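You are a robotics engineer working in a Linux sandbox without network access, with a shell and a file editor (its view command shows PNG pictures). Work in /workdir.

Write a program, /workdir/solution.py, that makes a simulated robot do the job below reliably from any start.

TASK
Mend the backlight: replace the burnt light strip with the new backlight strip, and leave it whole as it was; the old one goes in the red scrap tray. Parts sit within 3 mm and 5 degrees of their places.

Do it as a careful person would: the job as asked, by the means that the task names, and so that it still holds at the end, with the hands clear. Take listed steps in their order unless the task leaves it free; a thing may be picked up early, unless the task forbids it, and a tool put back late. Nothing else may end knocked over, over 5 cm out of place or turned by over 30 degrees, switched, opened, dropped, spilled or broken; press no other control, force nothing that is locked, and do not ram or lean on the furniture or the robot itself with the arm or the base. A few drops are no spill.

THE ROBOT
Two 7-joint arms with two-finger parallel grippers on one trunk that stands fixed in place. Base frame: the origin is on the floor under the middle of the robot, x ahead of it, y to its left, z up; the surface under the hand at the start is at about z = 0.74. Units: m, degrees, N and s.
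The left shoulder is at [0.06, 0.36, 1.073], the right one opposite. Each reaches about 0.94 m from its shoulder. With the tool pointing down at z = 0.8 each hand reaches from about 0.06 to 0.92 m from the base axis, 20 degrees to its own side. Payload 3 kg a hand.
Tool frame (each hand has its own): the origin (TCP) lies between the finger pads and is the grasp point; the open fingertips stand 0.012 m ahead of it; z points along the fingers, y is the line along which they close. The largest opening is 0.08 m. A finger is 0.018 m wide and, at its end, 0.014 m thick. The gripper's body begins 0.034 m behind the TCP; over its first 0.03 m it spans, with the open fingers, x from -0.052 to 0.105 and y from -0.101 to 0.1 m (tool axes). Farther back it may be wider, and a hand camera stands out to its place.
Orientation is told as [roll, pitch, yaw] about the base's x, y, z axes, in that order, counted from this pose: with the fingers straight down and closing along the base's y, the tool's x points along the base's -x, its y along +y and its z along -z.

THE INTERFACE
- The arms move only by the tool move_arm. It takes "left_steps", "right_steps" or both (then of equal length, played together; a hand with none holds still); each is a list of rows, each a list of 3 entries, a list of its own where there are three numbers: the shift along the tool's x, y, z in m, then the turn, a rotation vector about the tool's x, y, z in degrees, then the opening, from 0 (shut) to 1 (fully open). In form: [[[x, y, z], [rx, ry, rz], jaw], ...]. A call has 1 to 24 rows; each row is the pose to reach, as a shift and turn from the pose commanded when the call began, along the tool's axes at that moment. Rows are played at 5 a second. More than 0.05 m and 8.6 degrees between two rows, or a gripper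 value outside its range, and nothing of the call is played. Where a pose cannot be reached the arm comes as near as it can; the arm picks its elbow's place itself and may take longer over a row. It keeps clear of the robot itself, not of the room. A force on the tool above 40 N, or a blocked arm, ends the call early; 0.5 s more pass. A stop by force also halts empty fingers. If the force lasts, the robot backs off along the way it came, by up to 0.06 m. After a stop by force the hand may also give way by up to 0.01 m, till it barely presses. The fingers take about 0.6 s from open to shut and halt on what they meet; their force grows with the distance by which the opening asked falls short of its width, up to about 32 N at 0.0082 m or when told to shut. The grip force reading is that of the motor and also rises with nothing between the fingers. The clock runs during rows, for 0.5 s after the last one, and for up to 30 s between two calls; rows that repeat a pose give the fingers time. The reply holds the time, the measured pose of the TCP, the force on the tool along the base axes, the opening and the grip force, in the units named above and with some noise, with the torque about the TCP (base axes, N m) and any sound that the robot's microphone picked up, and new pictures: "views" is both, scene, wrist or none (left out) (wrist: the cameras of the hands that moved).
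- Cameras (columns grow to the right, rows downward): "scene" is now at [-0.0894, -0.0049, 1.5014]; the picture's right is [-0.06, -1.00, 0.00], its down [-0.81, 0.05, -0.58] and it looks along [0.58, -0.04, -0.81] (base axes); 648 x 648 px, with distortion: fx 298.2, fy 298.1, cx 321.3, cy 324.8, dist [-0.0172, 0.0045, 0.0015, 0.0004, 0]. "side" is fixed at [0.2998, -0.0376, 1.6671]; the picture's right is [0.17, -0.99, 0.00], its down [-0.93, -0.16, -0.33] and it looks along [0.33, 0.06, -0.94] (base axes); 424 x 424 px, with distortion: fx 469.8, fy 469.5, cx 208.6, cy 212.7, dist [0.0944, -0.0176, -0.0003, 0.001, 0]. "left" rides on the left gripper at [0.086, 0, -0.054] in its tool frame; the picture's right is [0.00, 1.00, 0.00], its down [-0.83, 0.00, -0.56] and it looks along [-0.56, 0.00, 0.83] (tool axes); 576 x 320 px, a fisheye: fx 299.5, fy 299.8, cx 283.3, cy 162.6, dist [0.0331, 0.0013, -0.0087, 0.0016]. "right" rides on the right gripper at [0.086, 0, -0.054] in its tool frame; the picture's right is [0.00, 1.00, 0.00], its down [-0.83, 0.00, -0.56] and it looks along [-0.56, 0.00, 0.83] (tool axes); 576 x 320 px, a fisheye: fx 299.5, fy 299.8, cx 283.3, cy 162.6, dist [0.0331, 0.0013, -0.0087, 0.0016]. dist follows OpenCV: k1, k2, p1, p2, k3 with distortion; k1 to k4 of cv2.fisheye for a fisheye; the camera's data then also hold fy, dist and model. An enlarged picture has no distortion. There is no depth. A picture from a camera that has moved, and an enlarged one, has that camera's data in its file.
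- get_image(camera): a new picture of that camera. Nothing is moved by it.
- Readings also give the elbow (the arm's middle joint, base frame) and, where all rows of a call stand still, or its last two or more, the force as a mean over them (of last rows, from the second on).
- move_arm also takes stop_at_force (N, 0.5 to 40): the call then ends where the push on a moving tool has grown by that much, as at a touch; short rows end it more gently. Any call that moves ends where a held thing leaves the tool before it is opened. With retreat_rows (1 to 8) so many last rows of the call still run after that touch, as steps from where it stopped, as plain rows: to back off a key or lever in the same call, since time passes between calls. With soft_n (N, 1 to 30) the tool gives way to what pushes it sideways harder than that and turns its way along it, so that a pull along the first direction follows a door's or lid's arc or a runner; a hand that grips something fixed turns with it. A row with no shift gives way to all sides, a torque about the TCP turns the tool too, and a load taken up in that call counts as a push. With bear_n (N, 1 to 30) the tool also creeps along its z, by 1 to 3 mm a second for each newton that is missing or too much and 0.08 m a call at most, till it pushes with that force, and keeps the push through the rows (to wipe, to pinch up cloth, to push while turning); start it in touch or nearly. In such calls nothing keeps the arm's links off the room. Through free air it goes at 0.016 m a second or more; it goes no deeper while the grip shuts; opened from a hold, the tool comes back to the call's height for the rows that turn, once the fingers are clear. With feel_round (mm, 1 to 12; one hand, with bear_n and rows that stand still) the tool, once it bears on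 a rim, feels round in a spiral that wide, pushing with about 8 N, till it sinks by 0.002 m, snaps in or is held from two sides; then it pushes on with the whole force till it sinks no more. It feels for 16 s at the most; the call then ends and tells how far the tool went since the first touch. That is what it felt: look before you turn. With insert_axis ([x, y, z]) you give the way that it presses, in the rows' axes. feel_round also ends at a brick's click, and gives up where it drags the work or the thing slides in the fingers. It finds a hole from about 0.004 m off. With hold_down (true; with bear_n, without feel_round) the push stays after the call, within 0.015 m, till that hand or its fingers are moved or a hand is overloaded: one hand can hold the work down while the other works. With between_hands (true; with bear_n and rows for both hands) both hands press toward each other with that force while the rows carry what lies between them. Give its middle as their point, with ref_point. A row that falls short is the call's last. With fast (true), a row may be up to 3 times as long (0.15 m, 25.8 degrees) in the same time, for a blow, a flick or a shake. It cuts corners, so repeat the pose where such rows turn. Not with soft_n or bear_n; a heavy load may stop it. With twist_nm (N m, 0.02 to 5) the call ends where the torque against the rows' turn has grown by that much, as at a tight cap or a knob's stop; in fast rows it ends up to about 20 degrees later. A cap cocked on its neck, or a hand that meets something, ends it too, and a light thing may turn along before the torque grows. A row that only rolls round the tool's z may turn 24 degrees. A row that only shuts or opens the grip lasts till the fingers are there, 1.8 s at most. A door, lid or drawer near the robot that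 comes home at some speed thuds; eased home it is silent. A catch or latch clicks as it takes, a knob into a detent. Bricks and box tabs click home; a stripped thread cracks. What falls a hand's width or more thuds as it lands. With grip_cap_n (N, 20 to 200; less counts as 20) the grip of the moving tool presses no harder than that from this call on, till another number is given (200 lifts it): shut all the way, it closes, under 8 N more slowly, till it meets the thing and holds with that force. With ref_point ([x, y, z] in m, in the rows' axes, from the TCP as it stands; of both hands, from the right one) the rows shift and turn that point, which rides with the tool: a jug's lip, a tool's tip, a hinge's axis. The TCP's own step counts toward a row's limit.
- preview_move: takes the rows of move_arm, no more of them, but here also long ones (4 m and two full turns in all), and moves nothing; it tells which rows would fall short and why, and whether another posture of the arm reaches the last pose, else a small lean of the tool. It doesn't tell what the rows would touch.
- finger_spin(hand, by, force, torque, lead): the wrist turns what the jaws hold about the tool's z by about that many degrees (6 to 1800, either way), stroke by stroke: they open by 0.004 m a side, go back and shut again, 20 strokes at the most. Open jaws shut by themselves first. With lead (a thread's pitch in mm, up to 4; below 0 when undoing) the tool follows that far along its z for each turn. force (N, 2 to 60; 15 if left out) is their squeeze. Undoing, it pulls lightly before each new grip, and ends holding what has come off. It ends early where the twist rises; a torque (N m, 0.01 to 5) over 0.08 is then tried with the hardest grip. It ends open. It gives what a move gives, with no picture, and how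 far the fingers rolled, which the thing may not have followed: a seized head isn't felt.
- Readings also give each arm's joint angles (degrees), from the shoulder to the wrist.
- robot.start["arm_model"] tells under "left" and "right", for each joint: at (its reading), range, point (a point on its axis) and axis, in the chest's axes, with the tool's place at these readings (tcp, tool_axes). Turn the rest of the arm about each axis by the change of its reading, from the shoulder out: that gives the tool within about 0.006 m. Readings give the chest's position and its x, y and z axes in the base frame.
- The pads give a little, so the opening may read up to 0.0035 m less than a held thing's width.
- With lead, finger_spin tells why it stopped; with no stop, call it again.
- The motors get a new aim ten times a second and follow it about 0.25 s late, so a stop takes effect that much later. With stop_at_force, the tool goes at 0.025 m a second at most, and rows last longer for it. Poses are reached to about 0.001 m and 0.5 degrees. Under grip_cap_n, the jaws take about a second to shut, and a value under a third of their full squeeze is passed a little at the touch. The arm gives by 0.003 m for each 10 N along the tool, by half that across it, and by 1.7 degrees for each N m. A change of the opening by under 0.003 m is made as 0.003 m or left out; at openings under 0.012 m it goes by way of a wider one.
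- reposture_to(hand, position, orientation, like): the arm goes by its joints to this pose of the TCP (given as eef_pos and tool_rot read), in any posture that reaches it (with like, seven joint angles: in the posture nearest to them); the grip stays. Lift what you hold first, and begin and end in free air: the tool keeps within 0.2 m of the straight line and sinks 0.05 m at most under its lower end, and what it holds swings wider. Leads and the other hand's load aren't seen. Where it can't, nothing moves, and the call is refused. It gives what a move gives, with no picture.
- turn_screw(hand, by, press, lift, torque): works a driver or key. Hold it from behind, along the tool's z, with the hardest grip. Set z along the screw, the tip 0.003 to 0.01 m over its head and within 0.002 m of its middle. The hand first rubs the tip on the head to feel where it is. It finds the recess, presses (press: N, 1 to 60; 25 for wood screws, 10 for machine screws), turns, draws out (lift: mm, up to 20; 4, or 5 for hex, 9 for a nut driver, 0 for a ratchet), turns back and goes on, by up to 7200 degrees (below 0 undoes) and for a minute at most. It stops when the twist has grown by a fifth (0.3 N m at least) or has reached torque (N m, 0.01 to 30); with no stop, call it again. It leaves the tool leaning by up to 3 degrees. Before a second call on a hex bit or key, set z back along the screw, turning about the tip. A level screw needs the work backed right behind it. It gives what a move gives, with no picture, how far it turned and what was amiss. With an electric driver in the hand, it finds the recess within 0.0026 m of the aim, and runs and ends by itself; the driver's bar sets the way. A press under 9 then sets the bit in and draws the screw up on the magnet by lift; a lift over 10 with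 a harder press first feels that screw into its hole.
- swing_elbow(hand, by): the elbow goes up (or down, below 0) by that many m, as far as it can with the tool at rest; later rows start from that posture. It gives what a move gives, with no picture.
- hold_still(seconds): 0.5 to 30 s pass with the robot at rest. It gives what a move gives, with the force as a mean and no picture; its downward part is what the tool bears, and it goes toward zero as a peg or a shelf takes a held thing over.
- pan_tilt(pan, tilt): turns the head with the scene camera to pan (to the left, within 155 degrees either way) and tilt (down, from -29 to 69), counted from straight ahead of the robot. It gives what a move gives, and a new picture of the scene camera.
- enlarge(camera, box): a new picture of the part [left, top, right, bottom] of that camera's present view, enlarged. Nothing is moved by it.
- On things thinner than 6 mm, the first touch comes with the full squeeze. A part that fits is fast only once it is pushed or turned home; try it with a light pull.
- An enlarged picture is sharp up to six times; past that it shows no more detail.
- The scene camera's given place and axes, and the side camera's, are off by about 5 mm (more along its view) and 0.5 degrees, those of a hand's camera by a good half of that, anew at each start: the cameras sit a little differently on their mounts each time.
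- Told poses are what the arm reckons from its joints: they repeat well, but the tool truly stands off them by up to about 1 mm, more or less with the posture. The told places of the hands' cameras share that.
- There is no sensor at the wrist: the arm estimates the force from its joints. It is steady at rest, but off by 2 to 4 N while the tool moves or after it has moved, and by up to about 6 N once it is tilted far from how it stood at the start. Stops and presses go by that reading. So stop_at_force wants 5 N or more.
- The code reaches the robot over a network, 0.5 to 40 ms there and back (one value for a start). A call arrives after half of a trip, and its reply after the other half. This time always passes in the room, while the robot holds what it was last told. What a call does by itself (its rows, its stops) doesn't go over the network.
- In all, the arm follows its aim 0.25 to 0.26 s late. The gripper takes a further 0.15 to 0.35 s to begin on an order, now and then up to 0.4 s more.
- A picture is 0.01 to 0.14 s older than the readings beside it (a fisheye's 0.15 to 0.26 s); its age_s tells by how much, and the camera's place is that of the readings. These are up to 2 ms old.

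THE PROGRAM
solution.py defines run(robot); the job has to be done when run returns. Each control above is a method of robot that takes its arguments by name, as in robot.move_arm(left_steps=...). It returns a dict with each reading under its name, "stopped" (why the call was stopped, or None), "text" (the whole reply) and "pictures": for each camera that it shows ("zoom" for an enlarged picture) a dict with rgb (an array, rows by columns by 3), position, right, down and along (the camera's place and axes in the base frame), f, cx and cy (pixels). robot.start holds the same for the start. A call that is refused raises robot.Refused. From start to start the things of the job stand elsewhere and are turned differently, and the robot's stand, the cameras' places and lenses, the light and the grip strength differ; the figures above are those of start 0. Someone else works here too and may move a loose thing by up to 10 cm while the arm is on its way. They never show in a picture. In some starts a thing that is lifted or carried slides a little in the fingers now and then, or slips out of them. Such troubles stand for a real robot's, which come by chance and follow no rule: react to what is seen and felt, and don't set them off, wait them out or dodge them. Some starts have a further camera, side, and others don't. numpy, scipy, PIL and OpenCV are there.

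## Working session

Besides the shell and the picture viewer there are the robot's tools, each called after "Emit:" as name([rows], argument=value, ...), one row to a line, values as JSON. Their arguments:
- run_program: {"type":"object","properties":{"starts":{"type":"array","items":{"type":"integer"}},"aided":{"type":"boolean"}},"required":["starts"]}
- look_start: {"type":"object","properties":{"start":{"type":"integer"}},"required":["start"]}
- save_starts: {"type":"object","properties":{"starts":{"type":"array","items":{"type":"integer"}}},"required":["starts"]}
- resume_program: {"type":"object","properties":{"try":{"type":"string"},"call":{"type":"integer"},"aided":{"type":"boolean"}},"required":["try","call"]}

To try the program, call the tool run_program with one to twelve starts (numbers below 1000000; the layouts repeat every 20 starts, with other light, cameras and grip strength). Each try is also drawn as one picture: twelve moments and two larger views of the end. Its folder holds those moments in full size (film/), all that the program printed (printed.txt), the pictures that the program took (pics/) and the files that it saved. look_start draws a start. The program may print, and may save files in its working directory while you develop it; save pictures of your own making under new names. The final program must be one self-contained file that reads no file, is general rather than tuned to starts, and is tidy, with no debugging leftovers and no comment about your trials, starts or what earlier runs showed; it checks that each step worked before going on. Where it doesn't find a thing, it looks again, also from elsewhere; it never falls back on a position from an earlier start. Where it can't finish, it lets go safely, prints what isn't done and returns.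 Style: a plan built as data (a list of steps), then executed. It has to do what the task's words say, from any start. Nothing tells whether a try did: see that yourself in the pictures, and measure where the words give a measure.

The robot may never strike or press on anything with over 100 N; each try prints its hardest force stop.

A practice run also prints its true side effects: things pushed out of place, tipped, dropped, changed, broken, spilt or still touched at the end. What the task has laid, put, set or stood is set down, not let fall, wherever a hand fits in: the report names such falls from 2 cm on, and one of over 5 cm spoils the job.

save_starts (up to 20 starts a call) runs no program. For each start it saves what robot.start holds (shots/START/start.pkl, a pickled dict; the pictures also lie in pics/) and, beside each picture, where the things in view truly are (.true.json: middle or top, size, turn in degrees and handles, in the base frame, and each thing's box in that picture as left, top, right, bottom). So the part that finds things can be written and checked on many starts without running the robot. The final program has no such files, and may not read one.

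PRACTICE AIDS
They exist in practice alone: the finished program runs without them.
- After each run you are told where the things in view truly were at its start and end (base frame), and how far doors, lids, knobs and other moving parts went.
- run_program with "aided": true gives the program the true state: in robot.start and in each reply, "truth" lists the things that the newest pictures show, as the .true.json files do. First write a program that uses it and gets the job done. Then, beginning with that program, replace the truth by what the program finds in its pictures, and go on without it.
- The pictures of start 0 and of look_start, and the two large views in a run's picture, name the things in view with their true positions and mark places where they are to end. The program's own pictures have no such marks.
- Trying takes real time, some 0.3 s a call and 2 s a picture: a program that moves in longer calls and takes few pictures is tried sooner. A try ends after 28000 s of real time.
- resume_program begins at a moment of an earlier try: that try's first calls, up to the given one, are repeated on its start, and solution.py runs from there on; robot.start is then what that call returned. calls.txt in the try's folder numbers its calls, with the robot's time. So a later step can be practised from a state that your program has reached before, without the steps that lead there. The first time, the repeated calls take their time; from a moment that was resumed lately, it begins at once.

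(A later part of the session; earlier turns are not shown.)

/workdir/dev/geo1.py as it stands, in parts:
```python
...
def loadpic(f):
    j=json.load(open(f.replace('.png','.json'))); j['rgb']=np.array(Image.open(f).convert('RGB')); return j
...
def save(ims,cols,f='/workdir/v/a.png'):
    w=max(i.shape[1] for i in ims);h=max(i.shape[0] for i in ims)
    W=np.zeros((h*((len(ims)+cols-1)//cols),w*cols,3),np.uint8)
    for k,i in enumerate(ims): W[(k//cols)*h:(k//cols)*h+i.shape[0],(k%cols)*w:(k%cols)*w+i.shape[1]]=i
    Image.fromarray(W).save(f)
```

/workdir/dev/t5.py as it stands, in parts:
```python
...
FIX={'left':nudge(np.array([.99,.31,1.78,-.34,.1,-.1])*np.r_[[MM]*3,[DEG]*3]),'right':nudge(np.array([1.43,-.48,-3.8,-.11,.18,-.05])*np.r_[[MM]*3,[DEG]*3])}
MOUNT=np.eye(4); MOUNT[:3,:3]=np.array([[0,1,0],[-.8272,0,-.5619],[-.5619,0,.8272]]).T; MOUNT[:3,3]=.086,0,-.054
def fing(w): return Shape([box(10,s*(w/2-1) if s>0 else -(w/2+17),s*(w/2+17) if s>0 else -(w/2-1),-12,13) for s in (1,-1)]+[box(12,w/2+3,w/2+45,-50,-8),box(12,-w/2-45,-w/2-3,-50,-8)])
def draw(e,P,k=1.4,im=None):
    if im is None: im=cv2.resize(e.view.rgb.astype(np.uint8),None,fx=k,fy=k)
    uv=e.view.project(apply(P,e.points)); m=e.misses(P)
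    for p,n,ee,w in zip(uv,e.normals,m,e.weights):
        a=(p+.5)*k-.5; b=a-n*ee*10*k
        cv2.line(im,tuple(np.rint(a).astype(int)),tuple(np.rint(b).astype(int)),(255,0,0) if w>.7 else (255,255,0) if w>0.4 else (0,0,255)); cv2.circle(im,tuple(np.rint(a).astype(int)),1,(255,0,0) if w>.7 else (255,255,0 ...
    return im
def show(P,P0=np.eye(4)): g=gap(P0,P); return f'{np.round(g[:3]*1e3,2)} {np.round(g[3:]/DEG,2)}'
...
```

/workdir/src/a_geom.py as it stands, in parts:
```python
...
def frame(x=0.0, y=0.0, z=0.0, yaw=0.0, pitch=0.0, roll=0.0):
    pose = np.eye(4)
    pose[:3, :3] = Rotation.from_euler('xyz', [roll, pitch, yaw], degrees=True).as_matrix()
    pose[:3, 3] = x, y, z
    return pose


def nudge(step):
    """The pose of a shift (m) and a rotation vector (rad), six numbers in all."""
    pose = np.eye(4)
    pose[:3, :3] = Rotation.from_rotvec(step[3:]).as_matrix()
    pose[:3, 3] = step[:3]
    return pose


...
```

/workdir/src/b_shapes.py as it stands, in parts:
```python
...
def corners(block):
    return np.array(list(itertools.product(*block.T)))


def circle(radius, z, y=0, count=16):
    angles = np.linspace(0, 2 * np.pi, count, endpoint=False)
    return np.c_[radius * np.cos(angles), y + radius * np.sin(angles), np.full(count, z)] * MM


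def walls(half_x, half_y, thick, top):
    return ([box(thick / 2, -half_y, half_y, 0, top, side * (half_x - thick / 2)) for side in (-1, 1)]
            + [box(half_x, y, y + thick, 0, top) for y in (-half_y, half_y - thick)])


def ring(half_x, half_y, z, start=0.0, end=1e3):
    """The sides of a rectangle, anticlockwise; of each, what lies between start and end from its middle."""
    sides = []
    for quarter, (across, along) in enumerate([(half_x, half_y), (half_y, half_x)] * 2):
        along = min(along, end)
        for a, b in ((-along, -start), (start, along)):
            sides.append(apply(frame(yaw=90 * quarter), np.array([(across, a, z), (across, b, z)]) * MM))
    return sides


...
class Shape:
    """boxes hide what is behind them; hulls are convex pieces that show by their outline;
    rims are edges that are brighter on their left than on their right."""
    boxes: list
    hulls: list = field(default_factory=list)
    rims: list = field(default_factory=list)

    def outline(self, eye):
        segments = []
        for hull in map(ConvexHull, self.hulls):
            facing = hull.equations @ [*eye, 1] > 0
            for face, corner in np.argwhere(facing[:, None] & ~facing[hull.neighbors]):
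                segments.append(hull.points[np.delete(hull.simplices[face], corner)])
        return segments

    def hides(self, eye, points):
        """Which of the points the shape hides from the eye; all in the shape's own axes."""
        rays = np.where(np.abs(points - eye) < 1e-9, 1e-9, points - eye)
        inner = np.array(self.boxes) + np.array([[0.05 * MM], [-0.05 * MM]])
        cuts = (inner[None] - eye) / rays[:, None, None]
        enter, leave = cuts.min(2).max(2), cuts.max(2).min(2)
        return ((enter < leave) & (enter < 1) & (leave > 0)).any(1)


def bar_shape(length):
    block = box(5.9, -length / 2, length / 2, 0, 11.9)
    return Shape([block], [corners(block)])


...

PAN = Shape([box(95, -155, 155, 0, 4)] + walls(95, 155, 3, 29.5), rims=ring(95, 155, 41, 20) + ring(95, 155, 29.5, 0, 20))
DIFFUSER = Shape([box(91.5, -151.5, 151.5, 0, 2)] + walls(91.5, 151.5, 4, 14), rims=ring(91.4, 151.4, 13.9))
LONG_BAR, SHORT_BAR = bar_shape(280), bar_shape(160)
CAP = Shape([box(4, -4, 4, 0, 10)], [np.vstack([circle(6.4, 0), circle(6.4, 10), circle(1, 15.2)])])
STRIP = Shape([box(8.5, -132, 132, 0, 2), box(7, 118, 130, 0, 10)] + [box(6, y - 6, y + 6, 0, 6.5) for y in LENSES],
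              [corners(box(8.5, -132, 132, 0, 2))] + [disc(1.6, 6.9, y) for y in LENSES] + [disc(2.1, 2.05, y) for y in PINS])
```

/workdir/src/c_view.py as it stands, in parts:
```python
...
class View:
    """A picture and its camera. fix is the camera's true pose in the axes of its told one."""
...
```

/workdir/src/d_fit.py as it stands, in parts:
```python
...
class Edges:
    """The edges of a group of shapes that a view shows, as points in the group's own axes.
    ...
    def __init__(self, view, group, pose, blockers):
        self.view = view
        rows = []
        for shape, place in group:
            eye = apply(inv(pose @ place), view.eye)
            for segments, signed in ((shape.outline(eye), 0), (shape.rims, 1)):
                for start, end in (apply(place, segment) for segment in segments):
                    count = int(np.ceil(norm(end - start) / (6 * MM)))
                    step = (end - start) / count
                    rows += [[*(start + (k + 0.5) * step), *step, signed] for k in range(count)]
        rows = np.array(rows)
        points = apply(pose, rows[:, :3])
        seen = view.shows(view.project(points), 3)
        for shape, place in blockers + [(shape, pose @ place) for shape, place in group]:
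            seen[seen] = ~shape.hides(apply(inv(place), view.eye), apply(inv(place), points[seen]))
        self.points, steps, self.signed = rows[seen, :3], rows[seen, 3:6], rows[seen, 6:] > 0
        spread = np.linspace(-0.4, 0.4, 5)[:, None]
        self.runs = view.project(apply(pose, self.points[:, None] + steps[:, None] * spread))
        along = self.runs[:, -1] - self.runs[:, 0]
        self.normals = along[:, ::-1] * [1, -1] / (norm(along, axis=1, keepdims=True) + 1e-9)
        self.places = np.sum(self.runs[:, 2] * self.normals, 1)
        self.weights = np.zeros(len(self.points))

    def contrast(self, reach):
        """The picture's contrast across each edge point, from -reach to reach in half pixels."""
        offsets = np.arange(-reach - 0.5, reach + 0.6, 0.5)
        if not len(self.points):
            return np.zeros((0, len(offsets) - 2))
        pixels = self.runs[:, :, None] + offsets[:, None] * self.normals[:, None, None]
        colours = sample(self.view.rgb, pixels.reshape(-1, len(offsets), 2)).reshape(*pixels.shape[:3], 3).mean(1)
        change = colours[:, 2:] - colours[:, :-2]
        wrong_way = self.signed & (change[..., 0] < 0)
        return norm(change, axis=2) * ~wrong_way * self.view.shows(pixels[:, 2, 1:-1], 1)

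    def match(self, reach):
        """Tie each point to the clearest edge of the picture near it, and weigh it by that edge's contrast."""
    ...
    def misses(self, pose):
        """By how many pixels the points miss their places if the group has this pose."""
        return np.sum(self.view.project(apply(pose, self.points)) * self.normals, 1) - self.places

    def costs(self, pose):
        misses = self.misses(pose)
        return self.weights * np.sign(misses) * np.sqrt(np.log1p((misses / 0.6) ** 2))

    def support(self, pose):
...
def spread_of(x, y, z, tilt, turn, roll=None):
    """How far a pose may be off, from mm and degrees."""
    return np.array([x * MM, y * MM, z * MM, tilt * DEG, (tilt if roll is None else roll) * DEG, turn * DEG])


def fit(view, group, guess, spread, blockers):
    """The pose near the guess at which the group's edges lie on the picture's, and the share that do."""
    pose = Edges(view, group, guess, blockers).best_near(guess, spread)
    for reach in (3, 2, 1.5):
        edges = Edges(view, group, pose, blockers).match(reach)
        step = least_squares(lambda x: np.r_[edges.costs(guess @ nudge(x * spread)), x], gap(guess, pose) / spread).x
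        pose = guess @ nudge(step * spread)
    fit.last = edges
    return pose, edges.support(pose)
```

View /workdir/v/a.png

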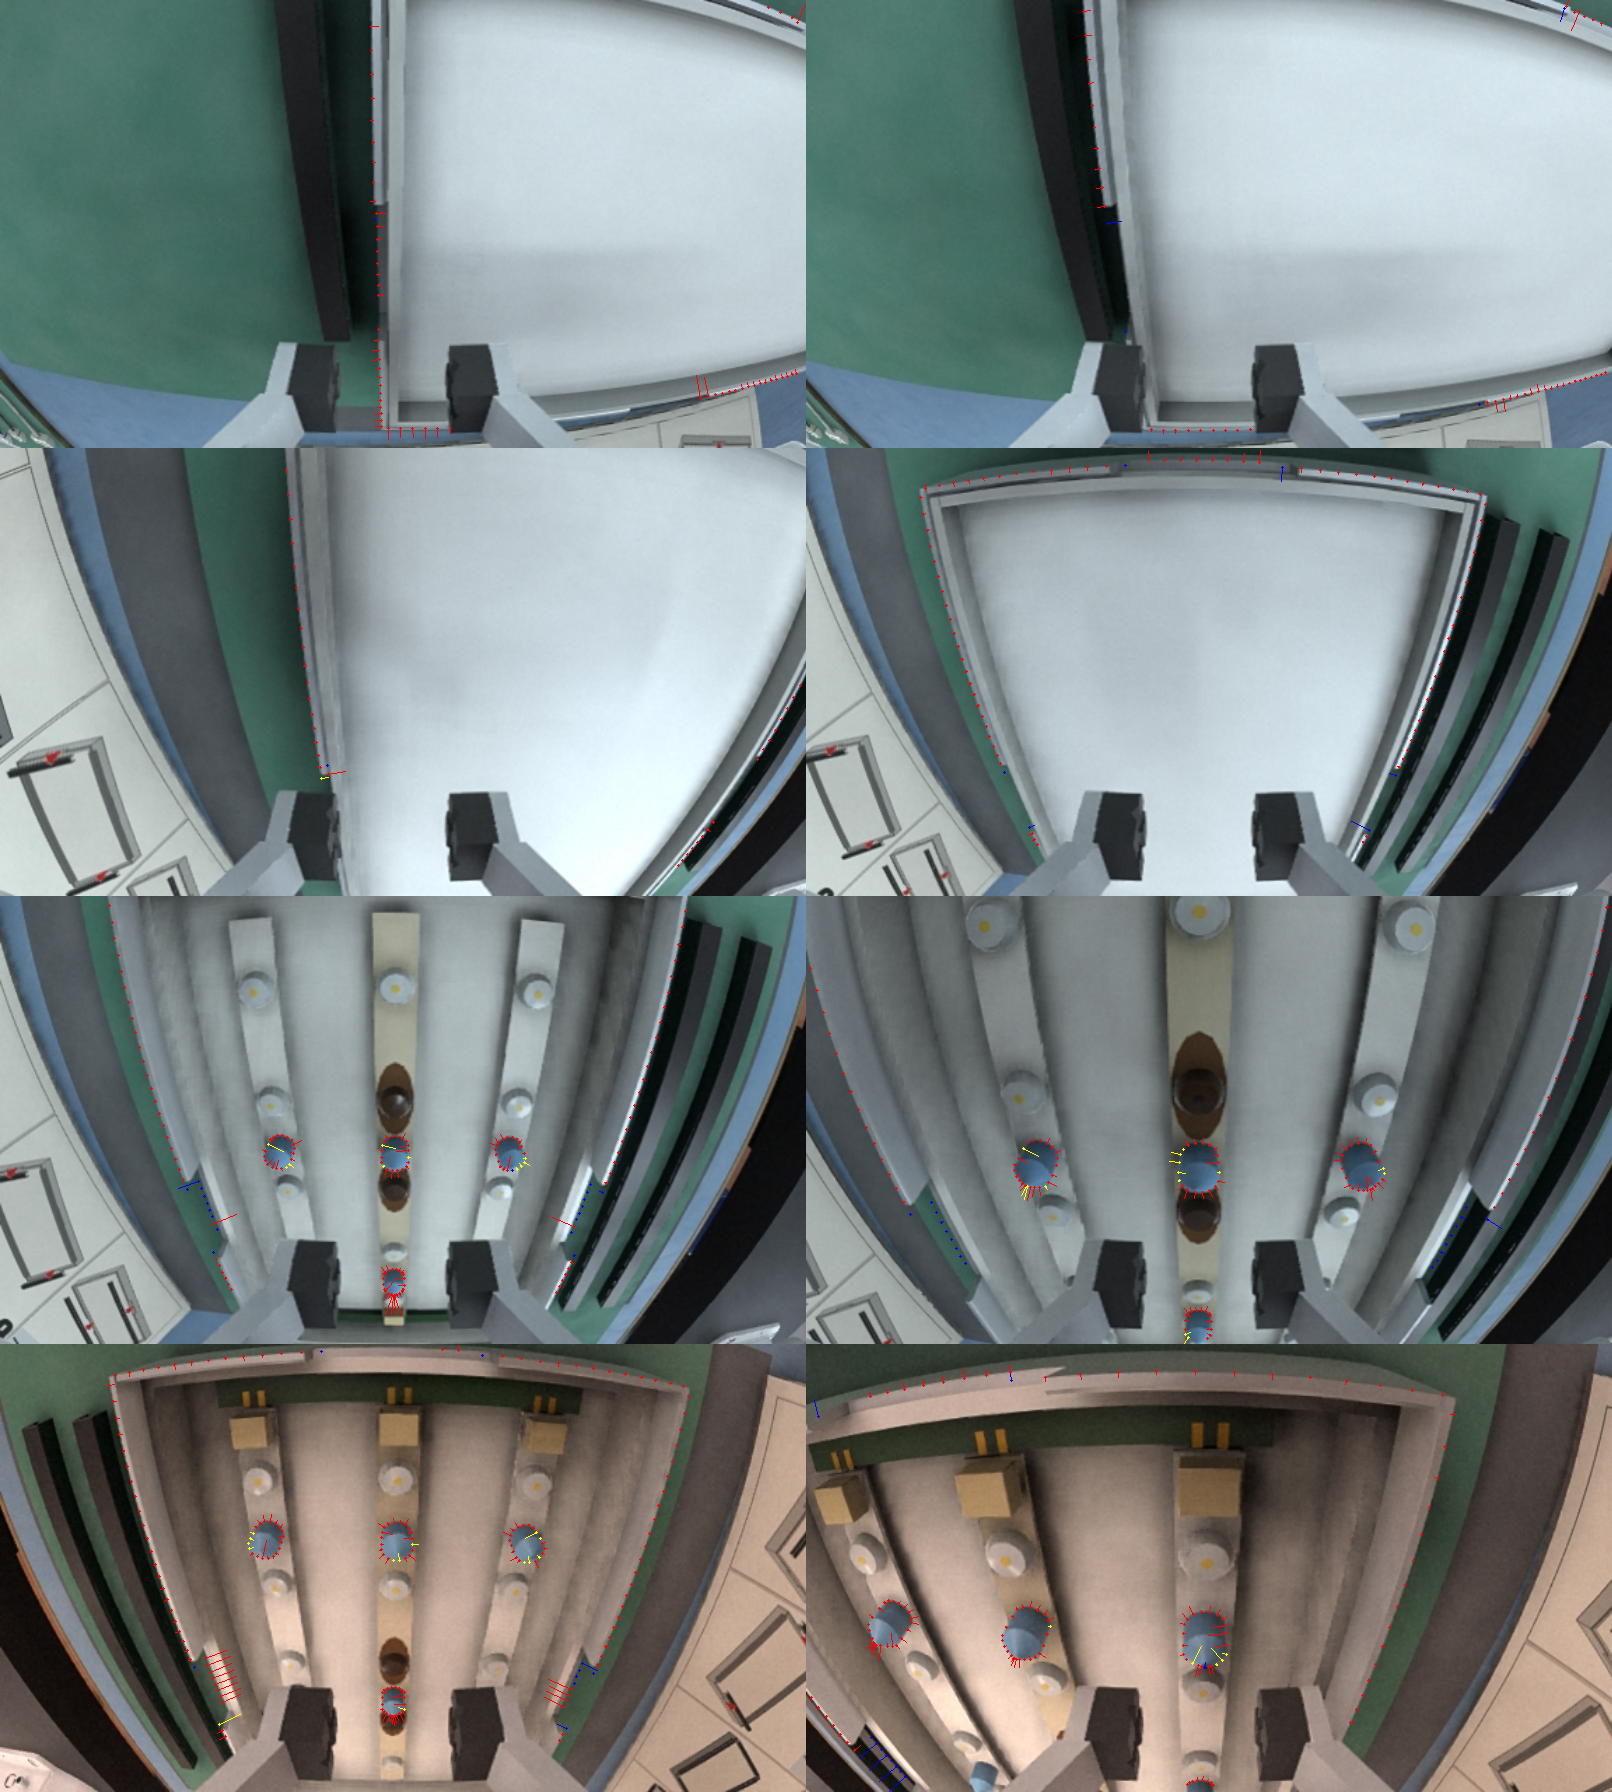

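```bash
cd /workdir; python - <<'E'
s=open('src/b_shapes.py').read()
s=s.replace('''def ring(half_x, half_y, z, start=0.0, end=1e3):
    """The sides of a rectangle, anticlockwise; of each, what lies between start and end from its middle."""
    sides = []
    for quarter, (across, along) in enumerate([(half_x, half_y), (half_y, half_x)] * 2):
        along = min(along, end)
        for a, b in ((-along, -start), (start, along)):''','''def ring(half_x, half_y, z, notch=0):
    """The sides of a rectangle, anticlockwise, less a notch to either side of each one's middle."""
    sides = []
    for quarter, (across, along) in enumerate([(half_x, half_y), (half_y, half_x)] * 2):
        for a, b in ((-along, -notch), (notch, along)):''')
s=s.replace("walls(95, 155, 3, 29.5), rims=ring(95, 155, 41, 20) + ring(95, 155, 29.5, 0, 20))","walls(95, 155, 3, 41), rims=ring(95, 155, 41, 26))")
s=s.replace("circle(6.4, 0), circle(6.4, 10), circle(1, 15.2)","circle(6.25, 0), circle(6.25, 10), circle(0.9, 15)")
open('src/b_shapes.py','w').write(s)
E
cat >> src/d_fit.py <<'E'


def calibrate(views, blockers, group, guess):
    """The true pose of a hand's camera in the axes of its told one, and the group's pose, from several views.

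    blockers gives for a view what may hide the group in it."""
    spread = np.r_[spread_of(3, 3, 3, 0.3, 0.3), spread_of(20, 20, 0.1, 0.05, 5)]
    poses = [fit(view, group, guess, spread_of(5, 5, 4, 0.3, 1), blockers(view))[0] for view in views]
    edges = [Edges(view, group, pose, blockers(view)).match(2) for view, pose in zip(views, poses)]

    def costs(x):
        fix, pose = nudge(x[:6] * spread[:6]), guess @ nudge(x[6:] * spread[6:])
        seen_as = [view.pose @ inv(view.told @ fix) @ pose for view in views]
        return np.concatenate([0.3 * e.weights * (e.misses(a) - e.misses(b)) for e, a, b in zip(edges, seen_as, poses)] + [x])

    result = least_squares(costs, np.zeros(12))
    x = result.x * spread
    calibrate.last = poses, result
    return nudge(x[:6]), guess @ nudge(x[6:])
E
cat > dev/t6.py <<'E'
from t5 import *
d='/workdir/runs/017_start6/pics/'
grp=[(LONG_BAR,frame(s*.09125,0,.032)) for s in (-1,1)]+[(SHORT_BAR,frame(0,s*.15125,.032,90)) for s in (-1,1)]
P0=frame(.497,-.04,.748)
for side in ('left','right'):
    fs=[f for f in sorted(glob.glob(d+f'*{side}.png')) if '000_' not in f][:7]
    for idx in ([0,1,2,3,4,5,6],[0,3,4],[1,3,4],[0,3],[1,3],[0,2,5],[2,5],[0,2]):
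        vs=[View(loadpic(fs[i])) for i in idx]
        fix,P=calibrate(vs,lambda v:[(fing(80),v.pose@inv(MOUNT)),(PAN,P0),(DIFFUSER,P0@frame(z=.027))],grp,P0@frame(.002,-.003,0,.5))
        print(side,idx,show(fix),'tcp',show(MOUNT@fix@inv(MOUNT))[:22],'pan',show(P,P0),round(calibrate.last[1].cost,1))
        if len(idx)==7:
            for v,p in zip(vs,calibrate.last[0]): print('     ',show(v.told@fix@inv(v.pose)@p,P0))
d='/workdir/runs/018_start6/pics/'; ims=[]
for n,w,shape,T,sp in [('122_right',29,LONG_BAR,frame(.362,-.047,.748),spread_of(3,3,.5,.1,1.5)),('182_left',29,SHORT_BAR,frame(.491,.146,.748,90),spread_of(3,3,.5,.1,1.5)),
  ('182_left',29,STRIP,frame(.467,.185,.758,90),spread_of(3,3,.5,.1,1.5)),('185_left',29,STRIP,frame(.467,.185,.758,90),spread_of(3,3,.5,.1,1.5)),('137_left',0,STRIP,frame(.467,.185,.758,90),spread_of(3,3,.5,.1,1.5)),
  ('149_right',29,DIFFUSER,frame(.532,-.405,.748,-.6),spread_of(3,3,.5,.1,1)),('152_right',29,DIFFUSER,frame(.532,-.405,.748,-.6),spread_of(3,3,.5,.1,1)),('175_left',29,STRIP,frame(.4977,-.046,.757,-1),spread_of(1,1,1,.3,.5))]:
    v=View(loadpic(d+n+'.png'),FIX[n[4:]]); bl=[(fing(w),v.pose@inv(MOUNT))]
    for off in (frame(.003,-.003,0,1),np.eye(4)):
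        t=time.time(); P,s=fit(v,[(shape,np.eye(4))],T@off,sp,bl); print(n,show(P,T),round(s,2),len(fit.last.points),round(time.time()-t,2))
    ims.append(draw(fit.last,P))
save(ims,2)
E
cd dev; python t6.py
```

```text
left [0, 1, 2, 3, 4, 5, 6] [0.58 0.3  1.88] [-0.34  0.18 -0.17] tcp [-1.62  1.    0.88] [- pan [-0.33  0.85  0.  ] [ 0.   -0.02  0.08] 7.9
      [-0.42  0.79 -0.19] [ 0.07 -0.13  0.08]
      [-0.29  0.97 -0.06] [-0.04  0.02  0.09]
      [-0.71  1.15  0.06] [-0.01 -0.09  0.1 ]
      [-0.18  0.68  0.1 ] [-0.04  0.17  0.05]
      [-0.15  1.06  0.02] [0.05 0.07 0.04]
      [-0.92 -0.08  0.82] [ 0.08 -0.09  0.11]
      [ 0.06  0.74 -0.24] [ 0.01 -0.41  0.08]
left [0, 3, 4] [1.15 0.51 1.71] [-0.27  0.06 -0.1 ] tcp [-1.64  1.32  0.72] [  pan [-0.26  0.89  0.  ] [ 0.    0.   -0.07] 1.5
left [1, 3, 4] [1.11 0.53 1.76] [-0.26  0.08 -0.03] tcp [-1.67  1.25  0.77] [- pan [-0.26  0.88  0.  ] [ 0.   -0.   -0.11] 1.3
left [0, 3] [0.83 0.76 1.77] [-0.19  0.04  0.01] tcp [-1.81  0.89  0.74] [- pan [-0.69  0.75  0.  ] [ 0.01  0.   -0.19] 0.7
left [1, 3] [0.86 0.42 1.72] [-0.27  0.09  0.04] tcp [-1.56  0.98  0.78] [- pan [-0.43  0.88  0.  ] [ 0.    0.01 -0.15] 0.9
left [0, 2, 5] [1.19 1.43 2.43] [-0.17  0.03 -0.08] tcp [-2.71  1.29  0.96] [  pan [-0.28  0.8   0.  ] [ 0.01 -0.01 -0.04] 2.7
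left [2, 5] [1.42 1.2  2.7 ] [-0.22 -0.01 -0.05] tcp [-2.72  1.44  1.23] [  pan [-0.31  0.67  0.  ] [ 0.01 -0.   -0.05] 1.8
left [0, 2] [1.44 1.28 1.99] [-0.15  0.04 -0.01] tcp [-2.32  1.51  0.7 ] [- pan [-0.3   1.35  0.  ] [ 0.    0.   -0.17] 0.7
right [0, 1, 2, 3, 4, 5, 6] [ 2.01 -0.94 -3.61] [-0.27 -0.    0.04] tcp [ 2.55  1.97 -2.86] [- pan [ 0.22  0.76 -0.  ] [ 0.01 -0.   -0.15] 15.9
      [ 0.78  1.12 -0.23] [-0.19 -0.04 -0.22]
      [ 0.55  1.27 -0.03] [-0.15 -0.14 -0.18]
      [-0.5  -1.14  0.78] [ 0.05 -0.12 -0.18]
      [ 0.52  1.09 -0.05] [ 0.16 -0.17 -0.27]
      [-0.12  0.76 -0.05] [-0.06  0.19 -0.23]
      [-0.01  0.38  0.04] [ 0.08 -0.23 -0.02]
      [ 0.65  1.64 -0.25] [-0.14 -0.12 -0.21]
right [0, 3, 4] [ 1.66 -0.28 -3.79] [-0.05  0.11 -0.03] tcp [ 2.32  1.87 -3.05] [- pan [ 0.21  0.91 -0.  ] [ 0.    0.01 -0.05] 1.6
right [1, 3, 4] [ 1.8  -0.45 -3.76] [-0.09  0.08 -0.05] tcp [ 2.4   1.96 -2.99] [- pan [ 0.24  0.92 -0.  ] [ 0.01  0.01 -0.04] 1.6
right [0, 3] [ 1.41 -0.32 -3.79] [-0.09  0.12  0.06] tcp [ 2.31  1.56 -3.09] [- pan [ 0.53  0.89 -0.  ] [-0.    0.   -0.16] 1.2
right [1, 3] [ 1.36 -0.26 -3.69] [-0.07  0.11  0.04] tcp [ 2.22  1.51 -3.01] [- pan [ 0.52  0.94 -0.  ] [-0.    0.   -0.12] 1.1
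right [0, 2, 5] [ 1.71  0.59 -2.86] [-0.08 -0.02  0.09] tcp [ 1.05  1.62 -2.82] [- pan [ 0.79  0.1  -0.  ] [ 0.01  0.   -0.19] 7.4
right [2, 5] [ 1.65  0.81 -2.35] [-0.07  0.04 -0.01] tcp [ 0.58  1.73 -2.51] [- pan [ 0.73 -0.36 -0.  ] [ 0.    0.   -0.05] 1.2
right [0, 2] [-0.28  1.57 -2.2 ] [-0.04  0.03  0.03] tcp [-0.11 -0.25 -2.77] [- pan [ 2.66 -1.25 -0.  ] [-0.    0.   -0.09] 2.0
122_right [ 0.93 -2.97 -0.05] [-0.   -0.   -0.77] 0.7 64 0.06
122_right [ 0.97 -0.01 -0.06] [-0.    0.   -0.78] 0.76 62 0.05
182_left [ 1.02 -0.18  0.2 ] [-0.   -0.01  0.48] 0.91 54 0.06
182_left [ 1.02 -0.13  0.22] [-0.   -0.01  0.47] 0.91 54 0.05
182_left [ 0.98 -0.15  0.48] [-0.   -0.    0.12] 0.99 131 0.09
182_left [ 0.98 -0.14  0.49] [ 0.   -0.    0.11] 0.99 131 0.09
185_left [0.97 0.12 0.63] [ 0.   -0.    0.07] 0.98 104 0.08
185_left [0.96 0.12 0.64] [ 0.01 -0.    0.07] 0.98 104 0.08
137_left [1.08 0.2  0.38] [ 0.02 -0.01  0.2 ] 1.0 147 0.1
137_left [1.08 0.2  0.38] [ 0.02 -0.01  0.2 ] 1.0 147 0.09
149_right [ 3. -3.  0.] [0. 0. 1.] 0.0 0 0.01
149_right [-0.  0.  0.] [ 0.  0. -0.] 0.0 0 0.01
152_right [ 3. -3.  0.] [0. 0. 1.] 0.0 0 0.01
152_right [-0.  0.  0.] [ 0.  0. -0.] 0.0 0 0.01
175_left [ 0.49 -3.05 -0.12] [ 0.05 -0.    0.16] 0.57 116 0.04
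175_left [0.42 1.14 0.38] [0.02 0.03 0.12] 0.64 110 0.04
```

View /workdir/v/a.png

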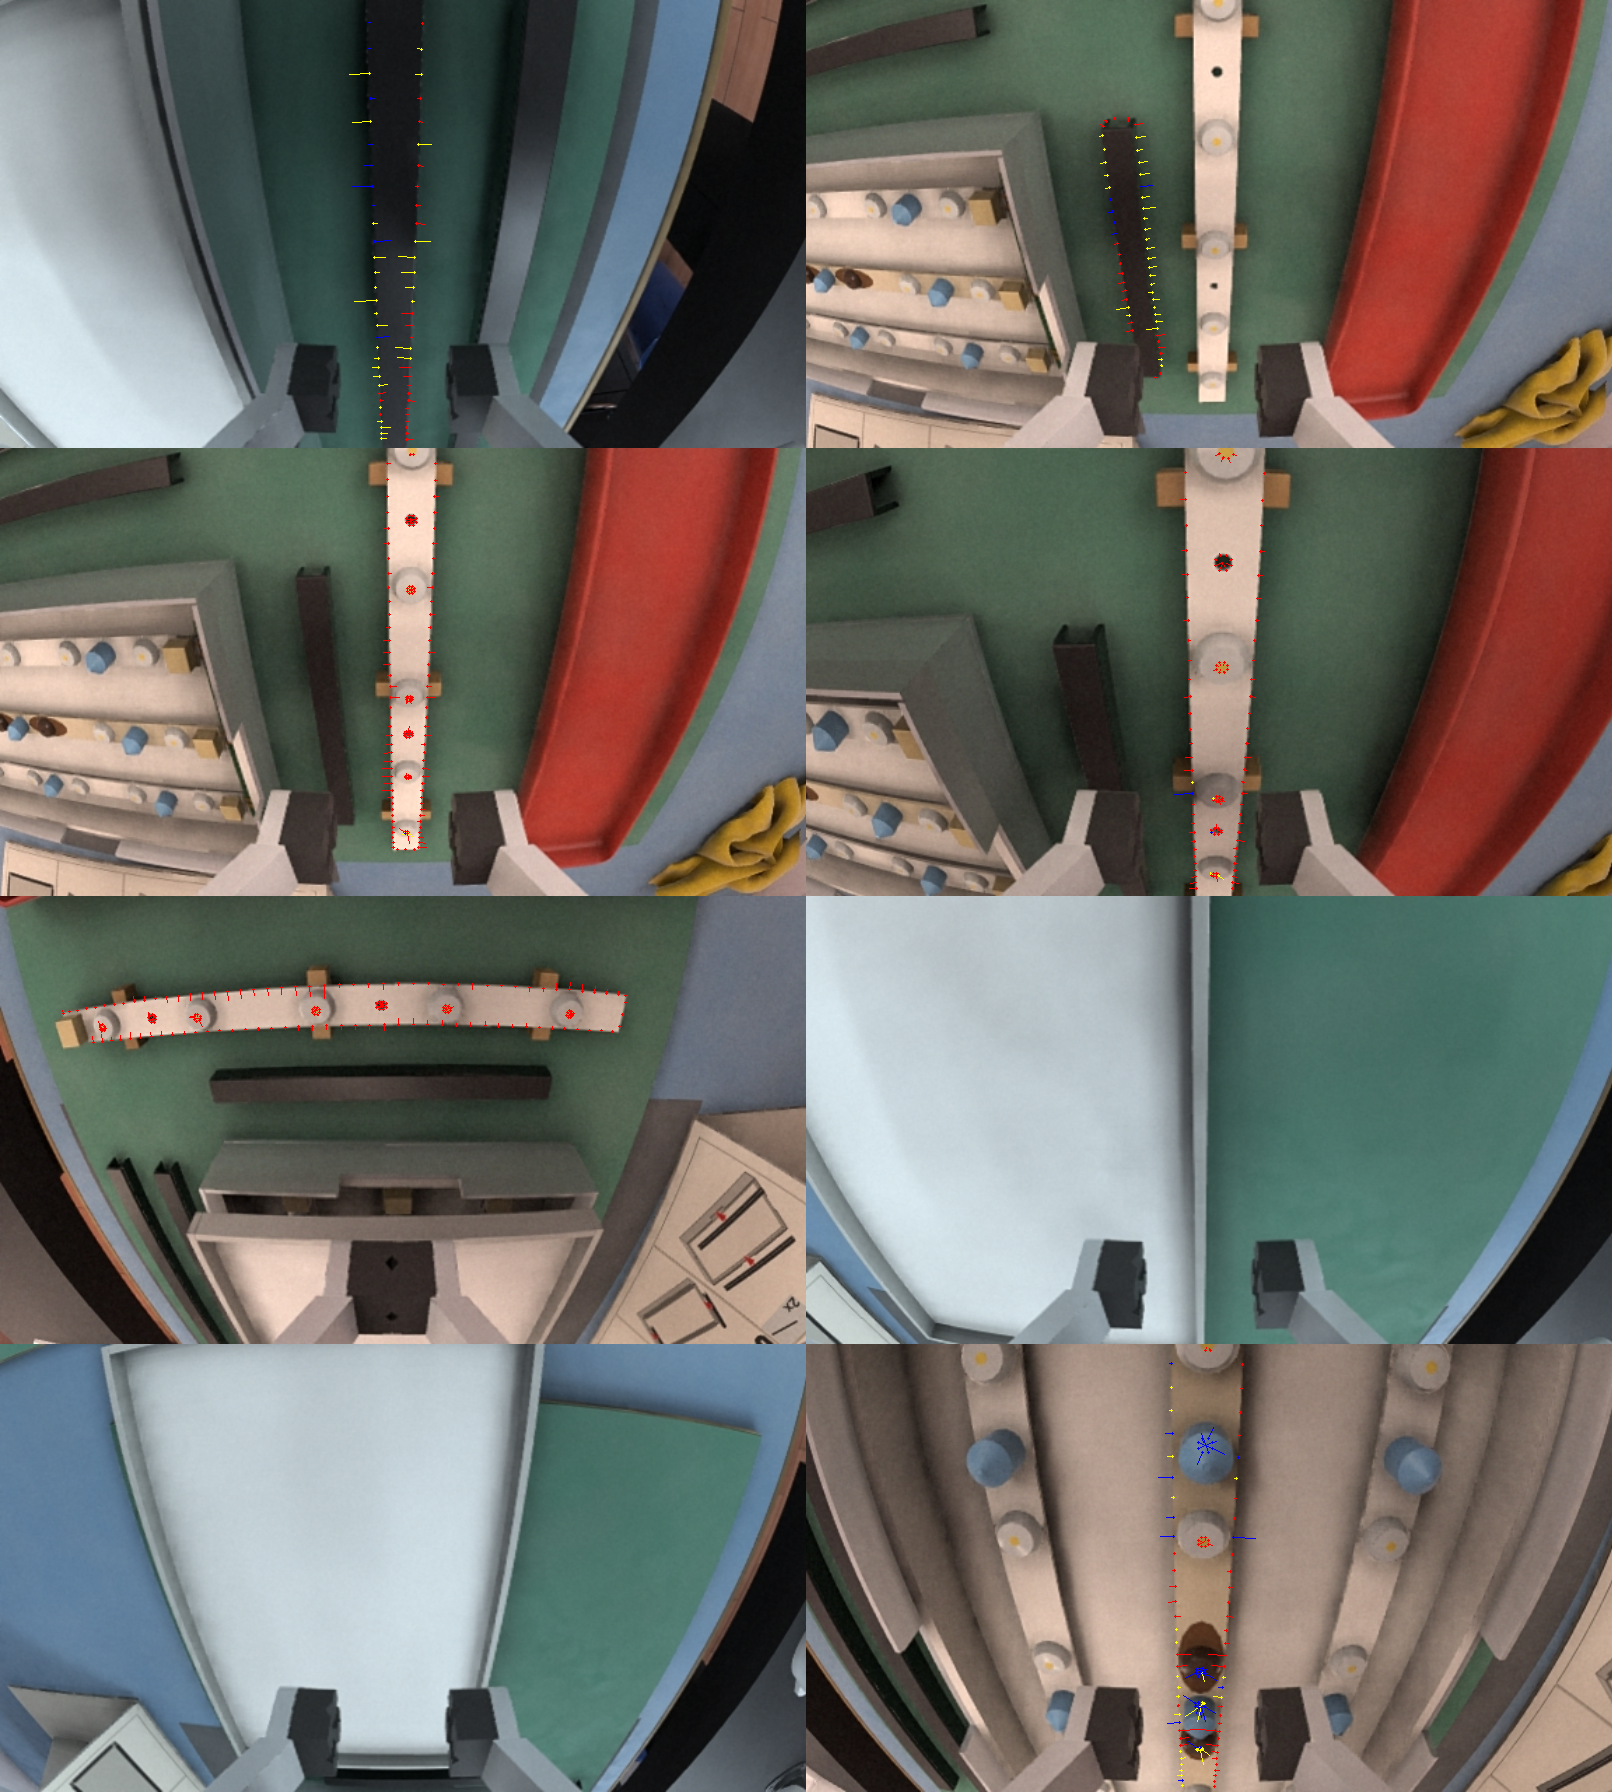

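```bash
cd /workdir; cat > dev/t7.py <<'E'
from t5 import *
d='/workdir/runs/017_start6/pics/'
grp=[(LONG_BAR,frame(s*.09125,0,.032)) for s in (-1,1)]+[(SHORT_BAR,frame(0,s*.15125,.032,90)) for s in (-1,1)]
P0=frame(.497,-.039,.748); ims=[]
for n in ('013_right','069_left','023_right','006_right'):
    v=View(loadpic(d+n+'.png'),FIX[n[4:]])
    P,s=fit(v,grp,P0,spread_of(1,1,1,.3,.5),[(fing(80),v.pose@inv(MOUNT)),(PAN,P0),(DIFFUSER,P0@frame(z=.027))]); print(n,show(P,P0),s); ims.append(draw(fit.last,P))
save(ims,2)
E
cd dev; python t7.py
```

```text
013_right [-0.87 -2.28  0.9 ] [-0.01  0.04 -0.01] 0.7673469387755102
069_left [-0.66 -0.08  0.27] [-0.01 -0.19 -0.02] 0.9663865546218487
023_right [-0.  0.  0.] [ 0. -0. -0.] 1.0
006_right [ 0.5   0.19 -0.1 ] [-0.12  0.1  -0.04] 0.9958333333333333
```

View /workdir/v/a.png

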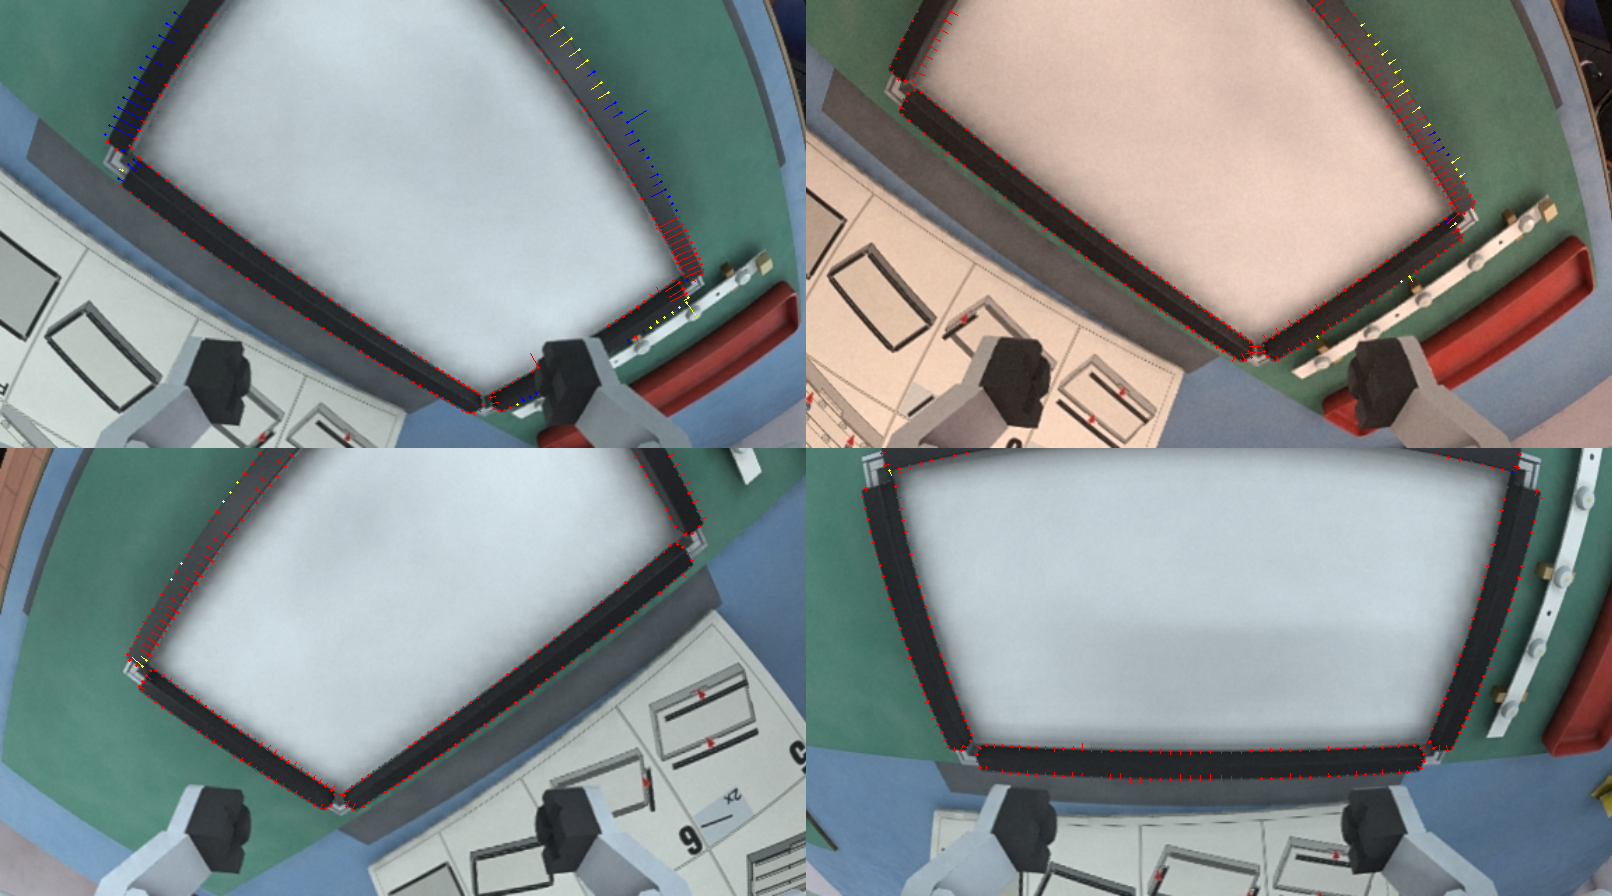

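```bash
cd /workdir; python - <<'E'
s=open('src/b_shapes.py').read()
s=s.replace('''    rims are edges that are brighter on their left than on their right."""''','''    rims are edges that are brighter on their left than on their right.
    A side seen at a slope under gloss mirrors what is round it, and so counts as background."""''')
s=s.replace("    rims: list = field(default_factory=list)\n","    rims: list = field(default_factory=list)\n    gloss: float = 0.0\n")
s=s.replace("facing = hull.equations @ [*eye, 1] > 0","facing = hull.equations @ [*eye, 1] > self.gloss * eye[2]")
s=s.replace("return Shape([block], [corners(block)])","return Shape([block], [corners(block)], gloss=0.3)")
s=s.replace("ring(91.4, 151.4, 13.9)","ring(91.5, 151.5, 14)")
open('src/b_shapes.py','w').write(s)
s=open('src/d_fit.py').read()
s=s.replace('''        return norm(change, axis=2) * ~wrong_way''','''        gain = np.maximum(1, 120 / (35 + colours[:, 1:-1].mean(2)))
        return norm(change, axis=2) * gain * ~wrong_way''')
s=s.replace("reshape(*pixels.shape[:3], 3).mean(1)","reshape(*pixels.shape[:3], 3).mean(1)").replace("np.linspace(-0.4, 0.4, 5)","np.linspace(-0.45, 0.45, 9)").replace("self.runs[:, 2]","self.runs[:, 4]").replace("pixels[:, 2, 1:-1]","pixels[:, 4, 1:-1]")
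s=s.replace('''    def costs(self, pose):
        misses = self.misses(pose)
        return self.weights * np.sign(misses) * np.sqrt(np.log1p((misses / 0.6) ** 2))
''','''    def rates(self, pose):
        """How the misses change as the pose shifts and turns, one row for each of the six ways."""
        return np.array([self.misses(pose @ nudge(step)) - self.misses(pose) for step in np.eye(6) * 1e-5]) / 1e-5
''')
s=s.replace('''        step = least_squares(lambda x: np.r_[edges.costs(guess @ nudge(x * spread)), x], gap(guess, pose) / spread).x
        pose = guess @ nudge(step * spread)
''','''        rates = edges.rates(pose)
        for _ in range(6):
            misses = edges.misses(pose)
            weighted = rates * edges.weights ** 2 / (0.6 ** 2 + misses ** 2)
            pose = pose @ nudge(np.linalg.solve(weighted @ rates.T + np.diag(spread ** -2.0),
                                                gap(pose, guess) / spread ** 2 - weighted @ misses))
''')
open('src/d_fit.py','w').write(s)
E
cd dev; python t6.py
```

```text
left [0, 1, 2, 3, 4, 5, 6] [1.   0.51 1.78] [-0.27  0.1  -0.1 ] tcp [-1.67  1.24  0.77] [- pan [-0.23  0.93  0.  ] [ 0.    0.   -0.04] 3.6
      [-0.36  0.84 -0.12] [ 0.1  -0.    0.01]
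      [-0.17  0.97 -0.01] [-0.02  0.01 -0.03]
      [-0.34  1.34 -0.13] [-0.12  0.12 -0.12]
      [-0.16  0.83  0.14] [-0.03  0.25 -0.07]
      [-0.2   0.91  0.09] [ 0.05  0.07 -0.07]
      [-0.16  0.73 -0.1 ] [0.11 0.14 0.04]
      [ 0.13  0.76 -0.07] [ 0.03 -0.26  0.01]
left [0, 3, 4] [1.2  0.7  1.75] [-0.22  0.05 -0.1 ] tcp [-1.78  1.35  0.72] [  pan [-0.26  0.88  0.  ] [ 0.    0.   -0.07] 1.2
left [1, 3, 4] [1.17 0.63 1.76] [-0.22  0.06 -0.04] tcp [-1.71  1.3   0.77] [- pan [-0.21  0.88  0.  ] [ 0.    0.01 -0.12] 0.8
left [0, 3] [1.01 0.8  1.72] [-0.18  0.03  0.  ] tcp [-1.8   1.06  0.71] [- pan [-0.54  0.85  0.  ] [ 0.01  0.   -0.17] 0.7
left [1, 3] [1.03 0.55 1.66] [-0.21  0.08  0.03] tcp [-1.59  1.14  0.75] [- pan [-0.31  1.01  0.  ] [ 0.    0.01 -0.16] 0.7
left [0, 2, 5] [1.26 1.01 1.78] [-0.2   0.05 -0.01] tcp [-2.03  1.34  0.6 ] [- pan [-0.2   1.19  0.  ] [ 0.    0.   -0.15] 0.9
left [2, 5] [1.08 1.18 1.72] [-0.17  0.08  0.03] tcp [-2.1   1.2   0.51] [- pan [-0.22  1.24  0.  ] [-0.    0.   -0.19] 0.7
left [0, 2] [1.25 1.02 1.75] [-0.19  0.06  0.01] tcp [-2.01  1.33  0.59] [- pan [-0.23  1.24  0.  ] [ 0.    0.   -0.17] 0.8
right [0, 1, 2, 3, 4, 5, 6] [ 1.3  -0.28 -3.85] [-0.11  0.2  -0.07] tcp [ 2.29  1.67 -3.19] [- pan [ 0.36  0.99 -0.  ] [0.01 0.02 0.02] 4.6
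      [ 0.52  0.98 -0.04] [-0.08  0.18 -0.  ]
      [0.33 1.24 0.14] [-0.04  0.03 -0.02]
      [ 0.5   1.09 -0.42] [0.   0.06 0.08]
      [0.16 0.78 0.22] [ 0.02  0.04 -0.04]
      [0.14 1.12 0.15] [0.   0.21 0.  ]
      [ 0.39  1.07 -0.16] [-0.08  0.29 -0.04]
      [0.53 1.41 0.12] [-0.02  0.09  0.  ]
right [0, 3, 4] [ 1.67 -0.01 -3.68] [-0.03  0.12 -0.  ] tcp [ 2.05  1.86 -3.09] [- pan [ 0.2   0.94 -0.  ] [-0.    0.01 -0.08] 2.1
right [1, 3, 4] [ 1.79 -0.32 -3.59] [-0.11  0.08 -0.05] tcp [ 2.18  1.96 -2.95] [- pan [ 0.26  0.96 -0.  ] [ 0.    0.01 -0.07] 2.0
right [0, 3] [ 1.35 -0.35 -3.81] [-0.13  0.12  0.06] tcp [ 2.31  1.5  -3.15] [- pan [ 0.53  0.77 -0.  ] [-0.    0.   -0.16] 1.4
right [1, 3] [ 1.39 -0.2  -3.61] [-0.09  0.1   0.03] tcp [ 2.11  1.53 -3.01] [- pan [ 0.5   0.89 -0.  ] [-0.    0.   -0.15] 1.0
right [0, 2, 5] [ 1.55 -0.55 -4.16] [-0.16  0.13  0.06] tcp [ 2.65  1.71 -3.37] [- pan [ 0.32  1.01 -0.  ] [-0.    0.01 -0.11] 1.7
right [2, 5] [ 1.62 -0.08 -4.26] [-0.06  0.12  0.04] tcp [ 2.4   1.79 -3.58] [- pan [ 0.33  1.01 -0.  ] [-0.    0.   -0.08] 1.4
right [0, 2] [ 1.55 -0.58 -4.16] [-0.15  0.12  0.04] tcp [ 2.68  1.71 -3.34] [- pan [ 0.3   0.93 -0.  ] [-0.    0.01 -0.1 ] 1.6
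122_right [ 0.95 -2.97 -0.01] [-0.01 -0.   -0.75] 0.78 64 0.04
122_right [ 1.   -0.01 -0.03] [-0.01  0.   -0.76] 0.79 62 0.04
182_left [ 1.04 -0.39  0.12] [0.01 0.   0.51] 0.78 54 0.04
182_left [ 1.03 -0.36  0.13] [0.01 0.   0.49] 0.76 54 0.04
182_left [ 0.97 -0.16  0.48] [ 0.   -0.    0.12] 0.99 131 0.09
182_left [ 0.97 -0.15  0.5 ] [ 0.   -0.    0.11] 0.99 131 0.09
185_left [0.95 0.12 0.67] [ 0.01 -0.    0.06] 0.98 104 0.07
185_left [0.95 0.13 0.68] [ 0.01 -0.    0.06] 0.98 104 0.07
137_left [1.08 0.18 0.41] [ 0.02 -0.    0.2 ] 0.97 147 0.16
137_left [1.08 0.19 0.4 ] [ 0.02 -0.    0.2 ] 0.97 147 0.14
149_right [ 0.19 -3.   -0.1 ] [-0.01  0.01 -0.1 ] 1.0 54 0.03
149_right [ 0.19 -0.   -0.1 ] [-0.01  0.01 -0.11] 1.0 54 0.03
152_right [ 0.49  1.1  -0.2 ] [ 0.    0.01 -0.11] 1.0 93 0.05
152_right [ 0.49  1.23 -0.22] [-0.   -0.   -0.12] 1.0 93 0.05
175_left [ 0.5  -3.04 -0.11] [ 0.06 -0.01  0.14] 0.59 116 0.03
175_left [0.43 1.17 0.47] [0.01 0.03 0.11] 0.71 110 0.03
```

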